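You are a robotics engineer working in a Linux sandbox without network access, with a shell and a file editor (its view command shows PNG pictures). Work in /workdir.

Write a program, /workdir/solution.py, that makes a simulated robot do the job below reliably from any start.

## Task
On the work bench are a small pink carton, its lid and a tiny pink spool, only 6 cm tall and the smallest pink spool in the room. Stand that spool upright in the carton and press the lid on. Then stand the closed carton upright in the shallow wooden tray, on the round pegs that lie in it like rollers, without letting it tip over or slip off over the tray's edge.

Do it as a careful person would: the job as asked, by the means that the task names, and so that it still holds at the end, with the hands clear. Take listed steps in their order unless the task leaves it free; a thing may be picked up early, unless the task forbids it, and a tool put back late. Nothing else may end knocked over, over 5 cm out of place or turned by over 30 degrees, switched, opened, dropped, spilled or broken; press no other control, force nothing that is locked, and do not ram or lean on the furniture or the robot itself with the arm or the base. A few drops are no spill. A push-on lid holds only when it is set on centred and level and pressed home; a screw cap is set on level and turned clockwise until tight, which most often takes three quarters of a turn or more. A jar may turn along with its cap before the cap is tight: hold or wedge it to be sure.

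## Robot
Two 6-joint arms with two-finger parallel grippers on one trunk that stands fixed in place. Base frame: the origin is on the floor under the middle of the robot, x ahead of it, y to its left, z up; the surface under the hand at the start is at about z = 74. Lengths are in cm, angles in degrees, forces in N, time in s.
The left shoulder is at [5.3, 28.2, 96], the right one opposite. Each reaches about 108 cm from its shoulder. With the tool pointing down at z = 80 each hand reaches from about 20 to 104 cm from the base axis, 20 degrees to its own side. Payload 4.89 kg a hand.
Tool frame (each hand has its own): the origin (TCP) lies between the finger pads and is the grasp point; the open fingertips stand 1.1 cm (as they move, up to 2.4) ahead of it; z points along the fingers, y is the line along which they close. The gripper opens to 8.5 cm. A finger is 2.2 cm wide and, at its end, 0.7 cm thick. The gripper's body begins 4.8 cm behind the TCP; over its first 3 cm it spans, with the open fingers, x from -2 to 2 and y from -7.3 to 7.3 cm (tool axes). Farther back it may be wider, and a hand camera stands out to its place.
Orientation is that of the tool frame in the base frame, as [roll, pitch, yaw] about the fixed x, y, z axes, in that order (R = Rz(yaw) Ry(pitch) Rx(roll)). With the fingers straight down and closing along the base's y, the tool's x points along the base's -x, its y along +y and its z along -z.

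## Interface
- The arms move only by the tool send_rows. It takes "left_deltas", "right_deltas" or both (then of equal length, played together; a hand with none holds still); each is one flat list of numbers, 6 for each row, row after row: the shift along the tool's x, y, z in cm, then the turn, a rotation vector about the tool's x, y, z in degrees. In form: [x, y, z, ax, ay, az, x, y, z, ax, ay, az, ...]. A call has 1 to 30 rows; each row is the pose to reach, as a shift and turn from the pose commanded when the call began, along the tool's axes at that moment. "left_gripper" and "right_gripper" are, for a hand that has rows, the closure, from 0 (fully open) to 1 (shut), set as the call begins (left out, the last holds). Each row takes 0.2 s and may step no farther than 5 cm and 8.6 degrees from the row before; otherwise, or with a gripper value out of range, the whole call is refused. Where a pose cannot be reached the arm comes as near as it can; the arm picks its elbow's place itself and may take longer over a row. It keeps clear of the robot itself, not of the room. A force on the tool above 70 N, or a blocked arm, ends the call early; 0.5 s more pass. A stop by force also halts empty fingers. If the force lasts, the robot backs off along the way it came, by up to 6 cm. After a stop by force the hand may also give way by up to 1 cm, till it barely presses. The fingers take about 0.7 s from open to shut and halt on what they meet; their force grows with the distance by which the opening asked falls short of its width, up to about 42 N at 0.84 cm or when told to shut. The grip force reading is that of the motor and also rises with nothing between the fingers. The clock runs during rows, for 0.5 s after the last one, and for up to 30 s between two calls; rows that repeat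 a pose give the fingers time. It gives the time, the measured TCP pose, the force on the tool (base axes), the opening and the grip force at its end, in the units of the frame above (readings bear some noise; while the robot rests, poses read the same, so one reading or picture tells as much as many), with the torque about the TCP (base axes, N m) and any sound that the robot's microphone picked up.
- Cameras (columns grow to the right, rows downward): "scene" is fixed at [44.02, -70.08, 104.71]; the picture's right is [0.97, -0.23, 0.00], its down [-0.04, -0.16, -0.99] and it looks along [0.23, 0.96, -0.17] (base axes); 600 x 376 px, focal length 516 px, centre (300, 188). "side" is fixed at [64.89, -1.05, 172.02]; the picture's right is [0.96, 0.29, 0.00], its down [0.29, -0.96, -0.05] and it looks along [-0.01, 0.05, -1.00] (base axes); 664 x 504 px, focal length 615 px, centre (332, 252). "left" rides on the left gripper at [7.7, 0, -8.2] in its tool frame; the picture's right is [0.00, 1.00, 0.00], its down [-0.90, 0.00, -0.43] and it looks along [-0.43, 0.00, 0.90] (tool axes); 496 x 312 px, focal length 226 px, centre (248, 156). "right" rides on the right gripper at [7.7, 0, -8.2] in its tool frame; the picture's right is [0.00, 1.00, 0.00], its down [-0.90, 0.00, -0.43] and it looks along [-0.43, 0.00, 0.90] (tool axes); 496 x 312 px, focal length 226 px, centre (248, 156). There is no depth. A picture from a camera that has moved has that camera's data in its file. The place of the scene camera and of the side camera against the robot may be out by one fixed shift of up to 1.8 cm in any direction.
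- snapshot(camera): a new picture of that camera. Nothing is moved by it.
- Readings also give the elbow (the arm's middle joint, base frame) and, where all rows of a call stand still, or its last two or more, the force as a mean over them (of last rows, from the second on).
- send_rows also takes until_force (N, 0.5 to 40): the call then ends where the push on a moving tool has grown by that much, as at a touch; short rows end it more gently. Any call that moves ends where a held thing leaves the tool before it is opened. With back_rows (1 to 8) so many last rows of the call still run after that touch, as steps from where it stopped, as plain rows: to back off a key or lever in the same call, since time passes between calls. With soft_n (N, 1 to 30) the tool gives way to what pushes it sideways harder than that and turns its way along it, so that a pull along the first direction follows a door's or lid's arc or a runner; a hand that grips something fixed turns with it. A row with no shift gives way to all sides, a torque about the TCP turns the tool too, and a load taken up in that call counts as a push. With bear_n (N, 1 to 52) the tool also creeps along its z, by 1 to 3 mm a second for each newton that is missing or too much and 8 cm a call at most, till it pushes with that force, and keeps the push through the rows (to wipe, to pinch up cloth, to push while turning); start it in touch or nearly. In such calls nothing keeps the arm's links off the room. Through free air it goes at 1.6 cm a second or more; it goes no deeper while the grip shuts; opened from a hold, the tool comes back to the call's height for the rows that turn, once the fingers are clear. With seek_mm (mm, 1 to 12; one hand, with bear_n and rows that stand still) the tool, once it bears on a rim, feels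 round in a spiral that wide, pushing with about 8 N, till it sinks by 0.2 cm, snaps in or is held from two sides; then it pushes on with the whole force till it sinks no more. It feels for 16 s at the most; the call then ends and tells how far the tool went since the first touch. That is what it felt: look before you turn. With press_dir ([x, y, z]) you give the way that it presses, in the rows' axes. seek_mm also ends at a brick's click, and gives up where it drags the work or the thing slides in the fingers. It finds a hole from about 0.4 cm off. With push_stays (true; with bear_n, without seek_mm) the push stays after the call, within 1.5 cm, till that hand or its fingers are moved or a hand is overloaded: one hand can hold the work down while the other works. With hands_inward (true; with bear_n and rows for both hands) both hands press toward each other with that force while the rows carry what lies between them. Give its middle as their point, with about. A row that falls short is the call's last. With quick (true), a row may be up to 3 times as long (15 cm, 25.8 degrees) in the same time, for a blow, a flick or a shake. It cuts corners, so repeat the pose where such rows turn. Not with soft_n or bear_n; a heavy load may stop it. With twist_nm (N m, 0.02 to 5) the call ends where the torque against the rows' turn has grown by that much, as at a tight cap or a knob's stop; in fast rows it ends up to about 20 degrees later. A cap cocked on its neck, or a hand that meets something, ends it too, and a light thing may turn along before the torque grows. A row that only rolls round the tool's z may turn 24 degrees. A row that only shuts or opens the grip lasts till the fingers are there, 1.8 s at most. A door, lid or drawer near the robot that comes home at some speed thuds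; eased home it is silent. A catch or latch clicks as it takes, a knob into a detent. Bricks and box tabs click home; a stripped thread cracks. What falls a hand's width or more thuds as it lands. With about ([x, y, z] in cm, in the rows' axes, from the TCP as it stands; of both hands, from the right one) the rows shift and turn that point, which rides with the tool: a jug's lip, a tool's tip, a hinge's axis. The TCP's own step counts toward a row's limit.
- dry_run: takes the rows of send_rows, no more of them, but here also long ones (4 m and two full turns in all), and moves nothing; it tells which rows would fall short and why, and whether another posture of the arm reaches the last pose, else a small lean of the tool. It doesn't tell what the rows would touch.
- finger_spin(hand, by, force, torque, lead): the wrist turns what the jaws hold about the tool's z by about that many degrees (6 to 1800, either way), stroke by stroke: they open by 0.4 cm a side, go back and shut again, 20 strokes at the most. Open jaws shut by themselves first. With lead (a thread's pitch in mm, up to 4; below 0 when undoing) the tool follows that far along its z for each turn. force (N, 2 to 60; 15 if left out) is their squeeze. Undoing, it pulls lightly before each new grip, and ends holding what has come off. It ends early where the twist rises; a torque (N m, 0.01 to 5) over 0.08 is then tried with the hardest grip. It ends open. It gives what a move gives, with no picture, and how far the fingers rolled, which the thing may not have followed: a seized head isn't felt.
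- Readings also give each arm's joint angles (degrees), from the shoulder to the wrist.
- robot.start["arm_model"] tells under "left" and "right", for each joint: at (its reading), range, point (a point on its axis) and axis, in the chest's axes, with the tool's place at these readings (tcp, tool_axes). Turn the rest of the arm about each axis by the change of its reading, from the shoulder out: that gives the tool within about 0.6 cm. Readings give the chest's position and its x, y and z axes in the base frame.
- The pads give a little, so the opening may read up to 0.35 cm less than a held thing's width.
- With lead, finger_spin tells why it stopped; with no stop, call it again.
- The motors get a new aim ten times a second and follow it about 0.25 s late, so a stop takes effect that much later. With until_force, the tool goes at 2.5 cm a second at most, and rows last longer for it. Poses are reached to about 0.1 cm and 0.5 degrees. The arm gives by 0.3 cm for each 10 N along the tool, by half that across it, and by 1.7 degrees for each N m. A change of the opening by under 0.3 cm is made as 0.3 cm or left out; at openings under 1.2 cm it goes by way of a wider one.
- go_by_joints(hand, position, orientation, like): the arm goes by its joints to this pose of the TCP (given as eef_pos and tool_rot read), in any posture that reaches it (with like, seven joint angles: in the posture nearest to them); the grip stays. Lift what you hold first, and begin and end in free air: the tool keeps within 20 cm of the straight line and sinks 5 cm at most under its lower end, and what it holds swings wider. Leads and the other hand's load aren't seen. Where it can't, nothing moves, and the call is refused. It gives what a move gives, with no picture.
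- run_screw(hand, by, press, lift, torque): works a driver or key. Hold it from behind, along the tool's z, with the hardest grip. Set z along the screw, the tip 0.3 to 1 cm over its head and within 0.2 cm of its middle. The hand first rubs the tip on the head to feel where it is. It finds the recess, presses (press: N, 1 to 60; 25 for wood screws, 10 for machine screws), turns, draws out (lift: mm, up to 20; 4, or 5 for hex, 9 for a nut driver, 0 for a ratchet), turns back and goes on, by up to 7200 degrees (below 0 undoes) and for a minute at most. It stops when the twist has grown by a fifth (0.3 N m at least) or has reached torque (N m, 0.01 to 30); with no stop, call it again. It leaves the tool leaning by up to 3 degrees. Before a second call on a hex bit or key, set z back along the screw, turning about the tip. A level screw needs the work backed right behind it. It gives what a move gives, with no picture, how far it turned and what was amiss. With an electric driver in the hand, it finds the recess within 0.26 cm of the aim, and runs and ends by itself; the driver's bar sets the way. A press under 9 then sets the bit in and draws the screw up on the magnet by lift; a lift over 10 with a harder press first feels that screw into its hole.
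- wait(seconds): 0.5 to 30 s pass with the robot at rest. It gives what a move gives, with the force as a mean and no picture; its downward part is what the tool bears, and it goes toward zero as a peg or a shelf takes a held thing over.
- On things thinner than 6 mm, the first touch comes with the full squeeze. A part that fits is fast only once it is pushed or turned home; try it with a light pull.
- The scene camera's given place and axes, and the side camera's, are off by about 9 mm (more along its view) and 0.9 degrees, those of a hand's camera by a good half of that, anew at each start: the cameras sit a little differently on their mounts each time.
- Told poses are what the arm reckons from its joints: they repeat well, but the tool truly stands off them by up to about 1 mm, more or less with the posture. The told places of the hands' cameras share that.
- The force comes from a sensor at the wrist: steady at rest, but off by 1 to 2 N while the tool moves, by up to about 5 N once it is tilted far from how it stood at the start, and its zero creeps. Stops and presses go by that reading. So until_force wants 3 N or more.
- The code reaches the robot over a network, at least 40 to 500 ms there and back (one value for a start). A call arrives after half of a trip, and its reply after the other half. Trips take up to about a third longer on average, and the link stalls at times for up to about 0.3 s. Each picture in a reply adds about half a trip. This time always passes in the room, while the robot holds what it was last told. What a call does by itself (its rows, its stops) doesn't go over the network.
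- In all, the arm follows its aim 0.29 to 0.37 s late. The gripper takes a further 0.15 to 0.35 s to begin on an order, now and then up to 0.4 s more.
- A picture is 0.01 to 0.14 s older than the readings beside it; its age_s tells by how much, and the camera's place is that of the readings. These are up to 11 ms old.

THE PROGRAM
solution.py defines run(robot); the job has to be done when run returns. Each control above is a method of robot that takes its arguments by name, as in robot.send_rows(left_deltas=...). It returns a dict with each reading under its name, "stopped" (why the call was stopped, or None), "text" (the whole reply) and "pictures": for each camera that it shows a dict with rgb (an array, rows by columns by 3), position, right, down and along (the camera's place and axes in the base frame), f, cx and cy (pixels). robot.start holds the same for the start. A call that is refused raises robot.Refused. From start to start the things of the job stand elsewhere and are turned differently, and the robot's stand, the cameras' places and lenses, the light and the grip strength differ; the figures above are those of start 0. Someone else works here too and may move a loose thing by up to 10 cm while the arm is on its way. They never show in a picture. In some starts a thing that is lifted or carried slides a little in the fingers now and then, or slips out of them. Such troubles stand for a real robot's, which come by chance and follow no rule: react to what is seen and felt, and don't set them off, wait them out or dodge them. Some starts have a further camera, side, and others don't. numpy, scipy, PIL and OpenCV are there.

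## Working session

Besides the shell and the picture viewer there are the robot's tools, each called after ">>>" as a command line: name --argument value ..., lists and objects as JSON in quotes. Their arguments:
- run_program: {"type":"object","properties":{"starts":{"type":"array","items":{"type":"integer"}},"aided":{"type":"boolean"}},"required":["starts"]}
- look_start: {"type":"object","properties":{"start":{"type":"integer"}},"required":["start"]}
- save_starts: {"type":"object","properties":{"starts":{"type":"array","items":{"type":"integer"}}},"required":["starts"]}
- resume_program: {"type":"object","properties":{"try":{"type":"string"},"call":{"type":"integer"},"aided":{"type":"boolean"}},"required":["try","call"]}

Start 0 reads:
time: 0.0
left_eef_pos: [54.29, 26.08, 103.33]
left_tool_rot: [-180.0, 0.0, 180.0]
left_contact_force: [0.0, 0.0, 0.0]
left_ft_torque: [0.0, 0.0, 0.0]
left_gripper_width: 8.5
left_gripper_force: 0.0
left_joint angles: [2.9, 1.9, 0.0, 104.3, 106.2, 90.0, 2.9]
left_elbow: [7.4, 41.19, 138.5]
right_eef_pos: [54.25, -13.98, 106.45]
right_tool_rot: [180.0, 0.0, -180.0]
right_contact_force: [0.0, 0.0, 0.0]
right_ft_torque: [0.0, 0.0, 0.0]
right_gripper_width: 8.5
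right_gripper_force: 0.1
right_joint angles: [16.2, 7.6, 0.0, 93.3, 101.0, 90.0, 16.2]
right_elbow: [11.21, -39.71, 138.1]
chest position: [0.02, -0.0, 95.99]
chest axes: [[1.0, -0.0002, 0.0], [0.0002, 1.0, 0.0], [0.0, 0.0, 1.0]]
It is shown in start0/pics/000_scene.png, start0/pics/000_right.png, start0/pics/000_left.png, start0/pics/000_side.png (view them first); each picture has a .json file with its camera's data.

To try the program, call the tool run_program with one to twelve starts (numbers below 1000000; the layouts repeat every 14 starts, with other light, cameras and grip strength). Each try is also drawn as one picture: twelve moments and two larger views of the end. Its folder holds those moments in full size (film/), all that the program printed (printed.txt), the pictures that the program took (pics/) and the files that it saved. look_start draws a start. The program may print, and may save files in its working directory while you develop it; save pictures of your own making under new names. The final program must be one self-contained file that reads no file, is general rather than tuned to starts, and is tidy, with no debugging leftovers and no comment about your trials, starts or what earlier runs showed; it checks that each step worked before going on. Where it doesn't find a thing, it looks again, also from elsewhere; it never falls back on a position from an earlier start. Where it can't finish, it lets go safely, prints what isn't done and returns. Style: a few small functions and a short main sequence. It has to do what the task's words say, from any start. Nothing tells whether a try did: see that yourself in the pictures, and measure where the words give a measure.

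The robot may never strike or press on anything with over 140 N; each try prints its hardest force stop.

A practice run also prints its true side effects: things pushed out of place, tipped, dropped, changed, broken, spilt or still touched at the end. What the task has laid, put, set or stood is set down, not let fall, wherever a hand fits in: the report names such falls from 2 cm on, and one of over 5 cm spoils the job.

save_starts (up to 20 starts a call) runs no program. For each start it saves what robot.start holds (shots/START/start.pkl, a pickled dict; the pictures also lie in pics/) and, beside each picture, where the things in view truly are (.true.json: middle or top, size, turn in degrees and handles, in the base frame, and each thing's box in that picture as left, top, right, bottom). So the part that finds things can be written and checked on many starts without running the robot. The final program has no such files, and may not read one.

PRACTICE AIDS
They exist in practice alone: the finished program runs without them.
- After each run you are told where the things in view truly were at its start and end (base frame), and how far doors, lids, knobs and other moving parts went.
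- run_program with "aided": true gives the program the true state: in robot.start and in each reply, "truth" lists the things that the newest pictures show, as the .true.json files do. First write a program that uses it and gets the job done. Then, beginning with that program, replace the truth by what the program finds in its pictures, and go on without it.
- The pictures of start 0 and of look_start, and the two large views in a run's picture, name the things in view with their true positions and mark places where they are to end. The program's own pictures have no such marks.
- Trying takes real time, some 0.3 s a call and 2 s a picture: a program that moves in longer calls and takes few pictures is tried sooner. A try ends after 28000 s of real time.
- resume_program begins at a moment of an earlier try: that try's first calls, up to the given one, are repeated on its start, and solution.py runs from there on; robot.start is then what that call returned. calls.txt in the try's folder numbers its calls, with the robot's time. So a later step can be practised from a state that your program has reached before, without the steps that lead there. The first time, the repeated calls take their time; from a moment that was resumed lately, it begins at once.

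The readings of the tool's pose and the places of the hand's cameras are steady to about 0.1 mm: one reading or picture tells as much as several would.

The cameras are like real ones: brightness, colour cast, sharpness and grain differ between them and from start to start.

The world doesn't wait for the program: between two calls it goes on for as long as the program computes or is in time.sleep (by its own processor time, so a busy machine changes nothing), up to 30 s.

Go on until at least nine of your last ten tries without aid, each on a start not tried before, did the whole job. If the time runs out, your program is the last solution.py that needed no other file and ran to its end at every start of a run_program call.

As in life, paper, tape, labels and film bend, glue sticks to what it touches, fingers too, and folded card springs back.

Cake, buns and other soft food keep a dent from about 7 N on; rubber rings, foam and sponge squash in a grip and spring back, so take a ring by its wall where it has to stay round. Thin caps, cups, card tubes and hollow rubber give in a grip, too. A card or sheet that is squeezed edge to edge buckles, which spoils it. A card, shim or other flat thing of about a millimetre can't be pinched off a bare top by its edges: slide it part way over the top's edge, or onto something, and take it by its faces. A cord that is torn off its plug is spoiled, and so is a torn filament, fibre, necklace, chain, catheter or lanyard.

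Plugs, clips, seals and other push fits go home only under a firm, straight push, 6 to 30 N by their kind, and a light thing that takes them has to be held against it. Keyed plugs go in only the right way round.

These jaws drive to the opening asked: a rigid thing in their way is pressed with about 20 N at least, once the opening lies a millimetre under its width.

```bash
cd /workdir; ls -laR . | head -60; for f in start0/pics/*.json; do echo $f; cat $f; echo; done; nproc; free -g; python3 -V
```

```text
.:
total 16
drwxr-xr-x  4 agent agent 4096 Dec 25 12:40 .
drwxr-xr-x 22 root  root  4096 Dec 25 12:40 ..
drwxr-xr-x  2 agent agent 4096 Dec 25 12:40 pics
drwxr-xr-x  3 agent agent 4096 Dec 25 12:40 start0

./pics:
total 8
drwxr-xr-x 2 agent agent 4096 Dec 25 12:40 .
drwxr-xr-x 4 agent agent 4096 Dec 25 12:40 ..

./start0:
total 12
drwxr-xr-x 3 agent agent 4096 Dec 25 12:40 .
drwxr-xr-x 4 agent agent 4096 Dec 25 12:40 ..
drwxr-xr-x 2 agent agent 4096 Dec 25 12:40 pics

./start0/pics:
total 1204
drwxr-xr-x 2 agent agent   4096 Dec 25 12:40 .
drwxr-xr-x 3 agent agent   4096 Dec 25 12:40 ..
-rw-r--r-- 1 agent agent    194 Jan  1  1970 000_left.json
-rw-r--r-- 1 agent agent 198725 Jan  1  1970 000_left.png
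-rw-r--r-- 1 agent agent    188 Jan  1  1970 000_right.json
-rw-r--r-- 1 agent agent 176217 Jan  1  1970 000_right.png
-rw-r--r-- 1 agent agent    196 Jan  1  1970 000_scene.json
-rw-r--r-- 1 agent agent 377460 Jan  1  1970 000_scene.png
-rw-r--r-- 1 agent agent    193 Jan  1  1970 000_side.json
-rw-r--r-- 1 agent agent 443209 Jan  1  1970 000_side.png
start0/pics/000_left.json
{"position": [46.59, 26.07, 111.4], "right": [0.0021, 1.0, -0.0002], "down": [0.9021, -0.0019, 0.4315], "along": [0.4315, -0.0011, -0.9021], "f": 225.7, "cx": 248.0, "cy": 156.0, "age_s": 0.055}
start0/pics/000_right.json
{"position": [46.61, -14.0, 114.6], "right": [0.0024, 1.0, 0.0011], "down": [0.9019, -0.0026, 0.432], "along": [0.432, -0.0, -0.9019], "f": 225.7, "cx": 248.0, "cy": 156.0, "age_s": 0.046}
start0/pics/000_scene.json
{"position": [44.02, -70.08, 104.71], "right": [0.9727, -0.232, 0.0], "down": [-0.0383, -0.1606, -0.9863], "along": [0.2289, 0.9594, -0.1651], "f": 516.5, "cx": 300.0, "cy": 188.0, "age_s": 0.042}
start0/pics/000_side.json
{"position": [64.89, -1.05, 172.02], "right": [0.9566, 0.2915, 0.0], "down": [0.2912, -0.9555, -0.0481], "along": [-0.014, 0.046, -0.9988], "f": 615.4, "cx": 332.0, "cy": 252.0, "age_s": 0.072}
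2
               total        used        free      shared  buff/cache   available
Mem:               3           0           3           0           0           3
Swap:              0           0           0
Python 3.13.15
```

View /workdir/start0/pics/000_scene.png

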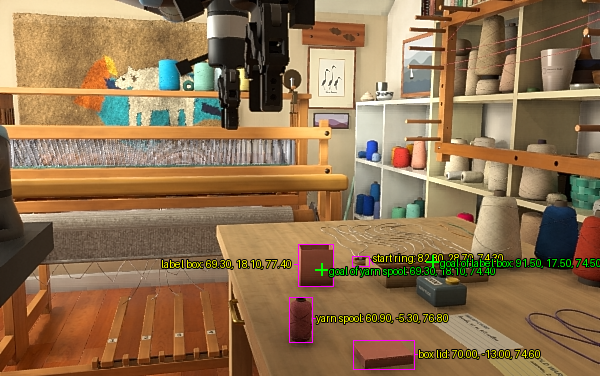

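View /workdir/start0/pics/000_side.png

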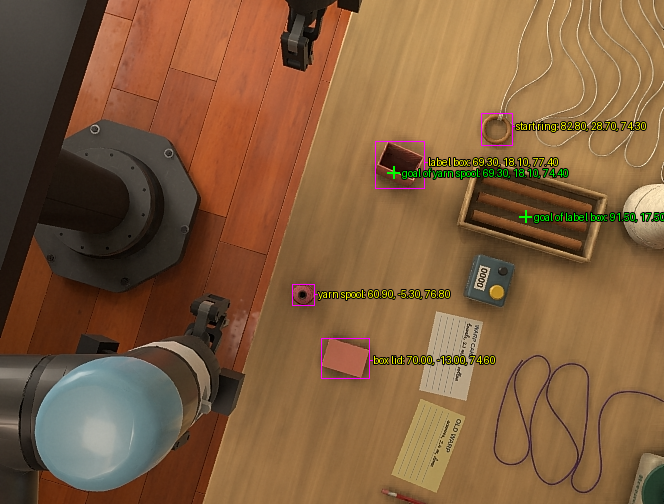

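View /workdir/start0/pics/000_left.png

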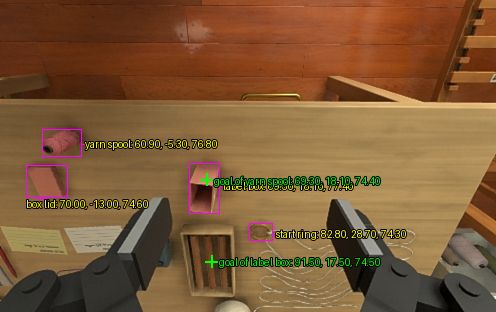

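View /workdir/start0/pics/000_right.png

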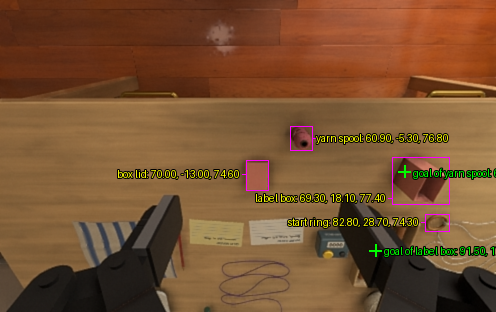

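>>> save_starts --starts '[0,1,2,3,4,5,6,7,8,9,10,11,12,13,14,15,16,17,18,19]'

```text
shots/0: start.pkl, pics/000_scene.true.json, pics/000_right.true.json, pics/000_left.true.json, pics/000_side.true.json
shots/1: start.pkl, pics/000_scene.true.json, pics/000_right.true.json, pics/000_left.true.json, pics/000_side.true.json
shots/2: start.pkl, pics/000_scene.true.json, pics/000_right.true.json, pics/000_left.true.json, pics/000_side.true.json
shots/3: start.pkl, pics/000_scene.true.json, pics/000_right.true.json, pics/000_left.true.json, pics/000_side.true.json
shots/4: start.pkl, pics/000_scene.true.json, pics/000_right.true.json, pics/000_left.true.json, pics/000_side.true.json
shots/5: start.pkl, pics/000_scene.true.json, pics/000_right.true.json, pics/000_left.true.json, pics/000_side.true.json
shots/6: start.pkl, pics/000_scene.true.json, pics/000_right.true.json, pics/000_left.true.json, pics/000_side.true.json
shots/7: start.pkl, pics/000_scene.true.json, pics/000_right.true.json, pics/000_left.true.json, pics/000_side.true.json
shots/8: start.pkl, pics/000_scene.true.json, pics/000_right.true.json, pics/000_left.true.json, pics/000_side.true.json
shots/9: start.pkl, pics/000_scene.true.json, pics/000_right.true.json, pics/000_left.true.json, pics/000_side.true.json
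shots/10: start.pkl, pics/000_scene.true.json, pics/000_right.true.json, pics/000_left.true.json, pics/000_side.true.json
shots/11: start.pkl, pics/000_scene.true.json, pics/000_right.true.json, pics/000_left.true.json, pics/000_side.true.json
shots/12: start.pkl, pics/000_scene.true.json, pics/000_right.true.json, pics/000_left.true.json, pics/000_side.true.json
shots/13: start.pkl, pics/000_scene.true.json, pics/000_right.true.json, pics/000_left.true.json, pics/000_side.true.json
shots/14: start.pkl, pics/000_scene.true.json, pics/000_right.true.json, pics/000_left.true.json, pics/000_side.true.json
shots/15: start.pkl, pics/000_scene.true.json, pics/000_right.true.json, pics/000_left.true.json, pics/000_side.true.json
shots/16: start.pkl, pics/000_scene.true.json, pics/000_right.true.json, pics/000_left.true.json, pics/000_side.true.json
shots/17: start.pkl, pics/000_scene.true.json, pics/000_right.true.json, pics/000_left.true.json, pics/000_side.true.json
shots/18: start.pkl, pics/000_scene.true.json, pics/000_right.true.json, pics/000_left.true.json, pics/000_side.true.json
shots/19: start.pkl, pics/000_scene.true.json, pics/000_right.true.json, pics/000_left.true.json, pics/000_side.true.json
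```

```bash
cd /workdir; ls shots/0 shots/0/pics; for f in shots/0/pics/*.true.json; do echo $f; cat $f; echo; done; python3 -c "
import pickle
s=pickle.load(open('shots/0/start.pkl','rb'))
for k,v in s.items():
    if k=='pictures':
        for c,p in v.items(): print(c,{a:(b if a!='rgb' else b.shape) for a,b in p.items()})
    else: print(k,repr(v))
"; pip list 2>/dev/null
```

```text
shots/0:
pics
start.pkl

shots/0/pics:
000_left.json
000_left.png
000_left.true.json
000_right.json
000_right.png
000_right.true.json
000_scene.json
000_scene.png
000_scene.true.json
000_side.json
000_side.png
000_side.true.json
shots/0/pics/000_left.true.json
{"time_s": 0.0, "things": [{"name": "yarn spool", "centre": [60.9, -5.3, 76.8], "size": [2.8, 2.8, 5.7], "yaw": -58.0, "tilt": 0, "foot_top_z": [74.0, 79.7], "box": [42, 129, 81, 156]}, {"name": "label box", "top": [69.3, 18.1, 74.4], "size": [3.4, 5.4], "yaw": 82.0}, {"name": "label box", "centre": [69.3, 18.1, 77.4], "size": [4.0, 6.0, 6.8], "yaw": 82.0, "tilt": 0, "foot_top_z": [74.0, 80.8], "box": [189, 163, 219, 213]}, {"name": "peg tray", "top": [91.5, 17.5, 74.5], "size": [9.8, 19.8], "yaw": -90.0}, {"name": "box lid", "centre": [70.0, -13.0, 74.6], "size": [4.5, 6.5, 1.2], "yaw": -90.0, "tilt": 0, "foot_top_z": [74.0, 75.2], "box": [26, 165, 67, 197]}, {"name": "start ring", "centre": [82.8, 28.7, 74.3], "size": [5.1, 5.1, 1.0], "yaw": -90.0, "tilt": 0, "foot_top_z": [73.9, 74.8], "box": [249, 223, 272, 240]}]}
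shots/0/pics/000_right.true.json
{"time_s": 0.0, "things": [{"name": "yarn spool", "centre": [60.9, -5.3, 76.8], "size": [2.8, 2.8, 5.7], "yaw": -58.0, "tilt": 0, "foot_top_z": [74.0, 79.7], "box": [290, 126, 312, 150]}, {"name": "label box", "top": [69.3, 18.1, 74.4], "size": [3.4, 5.4], "yaw": 82.0}, {"name": "label box", "centre": [69.3, 18.1, 77.4], "size": [4.0, 6.0, 6.8], "yaw": 82.0, "tilt": 0, "foot_top_z": [74.0, 80.8], "box": [392, 157, 449, 204]}, {"name": "peg tray", "top": [91.5, 17.5, 74.5], "size": [9.8, 19.8], "yaw": -90.0}, {"name": "box lid", "centre": [70.0, -13.0, 74.6], "size": [4.5, 6.5, 1.2], "yaw": -90.0, "tilt": 0, "foot_top_z": [74.0, 75.2], "box": [246, 160, 268, 190]}, {"name": "start ring", "centre": [82.8, 28.7, 74.3], "size": [5.1, 5.1, 1.0], "yaw": -90.0, "tilt": 0, "foot_top_z": [73.9, 74.8], "box": [425, 214, 449, 231]}]}
shots/0/pics/000_scene.true.json
{"time_s": 0.0, "things": [{"name": "yarn spool", "centre": [60.9, -5.3, 76.8], "size": [2.8, 2.8, 5.7], "yaw": -58.0, "tilt": 0, "foot_top_z": [74.0, 79.7], "box": [289, 297, 312, 342]}, {"name": "label box", "top": [69.3, 18.1, 74.4], "size": [3.4, 5.4], "yaw": 82.0}, {"name": "label box", "centre": [69.3, 18.1, 77.4], "size": [4.0, 6.0, 6.8], "yaw": 82.0, "tilt": 0, "foot_top_z": [74.0, 80.8], "box": [298, 244, 333, 286]}, {"name": "peg tray", "top": [91.5, 17.5, 74.5], "size": [9.8, 19.8], "yaw": -90.0}, {"name": "box lid", "centre": [70.0, -13.0, 74.6], "size": [4.5, 6.5, 1.2], "yaw": -90.0, "tilt": 0, "foot_top_z": [74.0, 75.2], "box": [353, 340, 414, 369]}, {"name": "start ring", "centre": [82.8, 28.7, 74.3], "size": [5.1, 5.1, 1.0], "yaw": -90.0, "tilt": 0, "foot_top_z": [73.9, 74.8], "box": [352, 256, 369, 266]}]}
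shots/0/pics/000_side.true.json
{"time_s": 0.0, "things": [{"name": "yarn spool", "centre": [60.9, -5.3, 76.8], "size": [2.8, 2.8, 5.7], "yaw": -58.0, "tilt": 0, "foot_top_z": [74.0, 79.7], "box": [292, 284, 314, 305]}, {"name": "label box", "top": [69.3, 18.1, 74.4], "size": [3.4, 5.4], "yaw": 82.0}, {"name": "label box", "centre": [69.3, 18.1, 77.4], "size": [4.0, 6.0, 6.8], "yaw": 82.0, "tilt": 0, "foot_top_z": [74.0, 80.8], "box": [375, 141, 424, 188]}, {"name": "peg tray", "top": [91.5, 17.5, 74.5], "size": [9.8, 19.8], "yaw": -90.0}, {"name": "box lid", "centre": [70.0, -13.0, 74.6], "size": [4.5, 6.5, 1.2], "yaw": -90.0, "tilt": 0, "foot_top_z": [74.0, 75.2], "box": [321, 338, 369, 378]}, {"name": "start ring", "centre": [82.8, 28.7, 74.3], "size": [5.1, 5.1, 1.0], "yaw": -90.0, "tilt": 0, "foot_top_z": [73.9, 74.8], "box": [481, 113, 512, 145]}]}
stopped None
text 'time: 0.0\nleft_eef_pos: [54.29, 26.08, 103.33]\nleft_tool_rot: [-180.0, 0.0, 180.0]\nleft_contact_force: [0.0, 0.0, 0.0]\nleft_ft_torque: [0.0, 0.0, 0.0]\nleft_gripper_width: 8.5\nleft_gripper_force: 0.0\nleft_joint angles: [2.9, 1.9, 0.0, 104.3, 106.2, 90.0, 2.9]\nleft_elbow: [7.4, 41.19, 138.5]\nright_eef_pos: [54.25, -13.98, 106.45]\nright_tool_rot: [180.0, 0.0, -180.0]\nright_contact_force: [0.0, 0.0, 0.0]\nright_ft_torque: [0.0, 0.0, 0.0]\nright_gripper_width: 8.5\nright_gripper_force: 0.1\nright_joint angles: [16.2, 7.6, 0.0, 93.3, 101.0, 90.0, 16.2]\nright_elbow: [11.21, -39.71, 138.1]\nchest position: [0.02, -0.0, 95.99]\nchest axes: [[1.0, -0.0002, 0.0], [0.0002, 1.0, 0.0], [0.0, 0.0, 1.0]]'
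time 0.0
left_eef_pos [54.29, 26.08, 103.33]
left_tool_rot [-180.0, 0.0, 180.0]
left_contact_force [0.0, 0.0, 0.0]
left_ft_torque [0.0, 0.0, 0.0]
left_gripper_width 8.5
left_gripper_force 0.0
left_joint angles [2.9, 1.9, 0.0, 104.3, 106.2, 90.0, 2.9]
left_elbow [7.4, 41.19, 138.5]
right_eef_pos [54.25, -13.98, 106.45]
right_tool_rot [180.0, 0.0, -180.0]
right_contact_force [0.0, 0.0, 0.0]
right_ft_torque [0.0, 0.0, 0.0]
right_gripper_width 8.5
right_gripper_force 0.1
right_joint angles [16.2, 7.6, 0.0, 93.3, 101.0, 90.0, 16.2]
right_elbow [11.21, -39.71, 138.1]
chest position [0.02, -0.0, 95.99]
chest axes [[1.0, -0.0002, 0.0], [0.0002, 1.0, 0.0], [0.0, 0.0, 1.0]]
scene {'position': array([ 44.02, -70.08, 104.71]), 'right': array([ 0.9727, -0.232 ,  0.    ]), 'down': array([-0.0383, -0.1606, -0.9863]), 'along': array([ 0.2289,  0.9594, -0.1651]), 'f': 516.5, 'cx': 300.0, 'cy': 188.0, 'age_s': 0.042, 'rgb': (376, 600, 3)}
right {'position': array([ 46.61, -14.  , 114.6 ]), 'right': array([0.0024, 1.    , 0.0011]), 'down': array([ 0.9019, -0.0026,  0.432 ]), 'along': array([ 0.432 , -0.    , -0.9019]), 'f': 225.7, 'cx': 248.0, 'cy': 156.0, 'age_s': 0.046, 'rgb': (312, 496, 3)}
left {'position': array([ 46.59,  26.07, 111.4 ]), 'right': array([ 2.1e-03,  1.0e+00, -2.0e-04]), 'down': array([ 0.9021, -0.0019,  0.4315]), 'along': array([ 0.4315, -0.0011, -0.9021]), 'f': 225.7, 'cx': 248.0, 'cy': 156.0, 'age_s': 0.055, 'rgb': (312, 496, 3)}
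side {'position': array([ 64.89,  -1.05, 172.02]), 'right': array([0.9566, 0.2915, 0.    ]), 'down': array([ 0.2912, -0.9555, -0.0481]), 'along': array([-0.014 ,  0.046 , -0.9988]), 'f': 615.4, 'cx': 332.0, 'cy': 252.0, 'age_s': 0.072, 'rgb': (504, 664, 3)}
arm_model {'left': {'at': [2.93, 1.87, 0.0, 104.32, 106.21, 89.98, 2.94], 'range': [[-170.0, 170.0], [-95.0, 112.0], [0.0, 0.0], [2.0, 164.0], [-66.0, 273.0], [-170.0, 170.0], [-175.0, 175.0]], 'point': [[6.0, 42.0, 0.0], [5.3, 28.22, 0.0], [5.3, 28.22, 0.0], [7.35, 41.23, 42.48], [44.95, 39.31, 31.54], [44.3, 26.62, 31.54], [54.29, 26.11, 21.55]], 'axis': [[0.0, 0.0, -1.0], [0.0511, 0.9987, 0.0], [0.0, 0.0, 0.0], [0.0511, 0.9987, 0.0], [-0.0511, -0.9987, 0.0], [0.9987, -0.0511, 0.0003], [-0.0003, 0.0004, 1.0]], 'slides': [False, False, False, False, False, False, False], 'tcp': [54.29, 26.1, 7.34], 'tool_axes': [[-1.0, -0.0003, -0.0003], [-0.0003, 1.0, -0.0004], [0.0003, -0.0004, -1.0]]}, 'right': {'at': [16.23, 7.65, 0.0, 93.31, 101.01, 89.97, 16.23], 'range': [[-170.0, 170.0], [-95.0, 112.0], [0.0, 0.0], [2.0, 164.0], [-66.0, 273.0], [-170.0, 170.0], [-175.0, 175.0]], 'point': [[6.0, -42.0, 0.0], [2.14, -28.75, 0.0], [2.14, -28.75, 0.0], [11.24, -39.75, 42.12], [48.19, -28.99, 34.67], [44.64, -16.79, 34.67], [54.24, -13.99, 24.68]], 'axis': [[0.0, 0.0, 1.0], [-0.2796, 0.9601, 0.0], [0.0, 0.0, 0.0], [-0.2796, 0.9601, 0.0], [0.2796, -0.9601, 0.0], [-0.9601, -0.2796, -0.0008], [0.0007, 0.0008, -1.0]], 'slides': [False, False, False, False, False, False, False], 'tcp': [54.25, -13.98, 10.47], 'tool_axes': [[-1.0, 0.0, -0.0007], [0.0, 1.0, 0.0008], [0.0007, 0.0008, -1.0]]}}
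```

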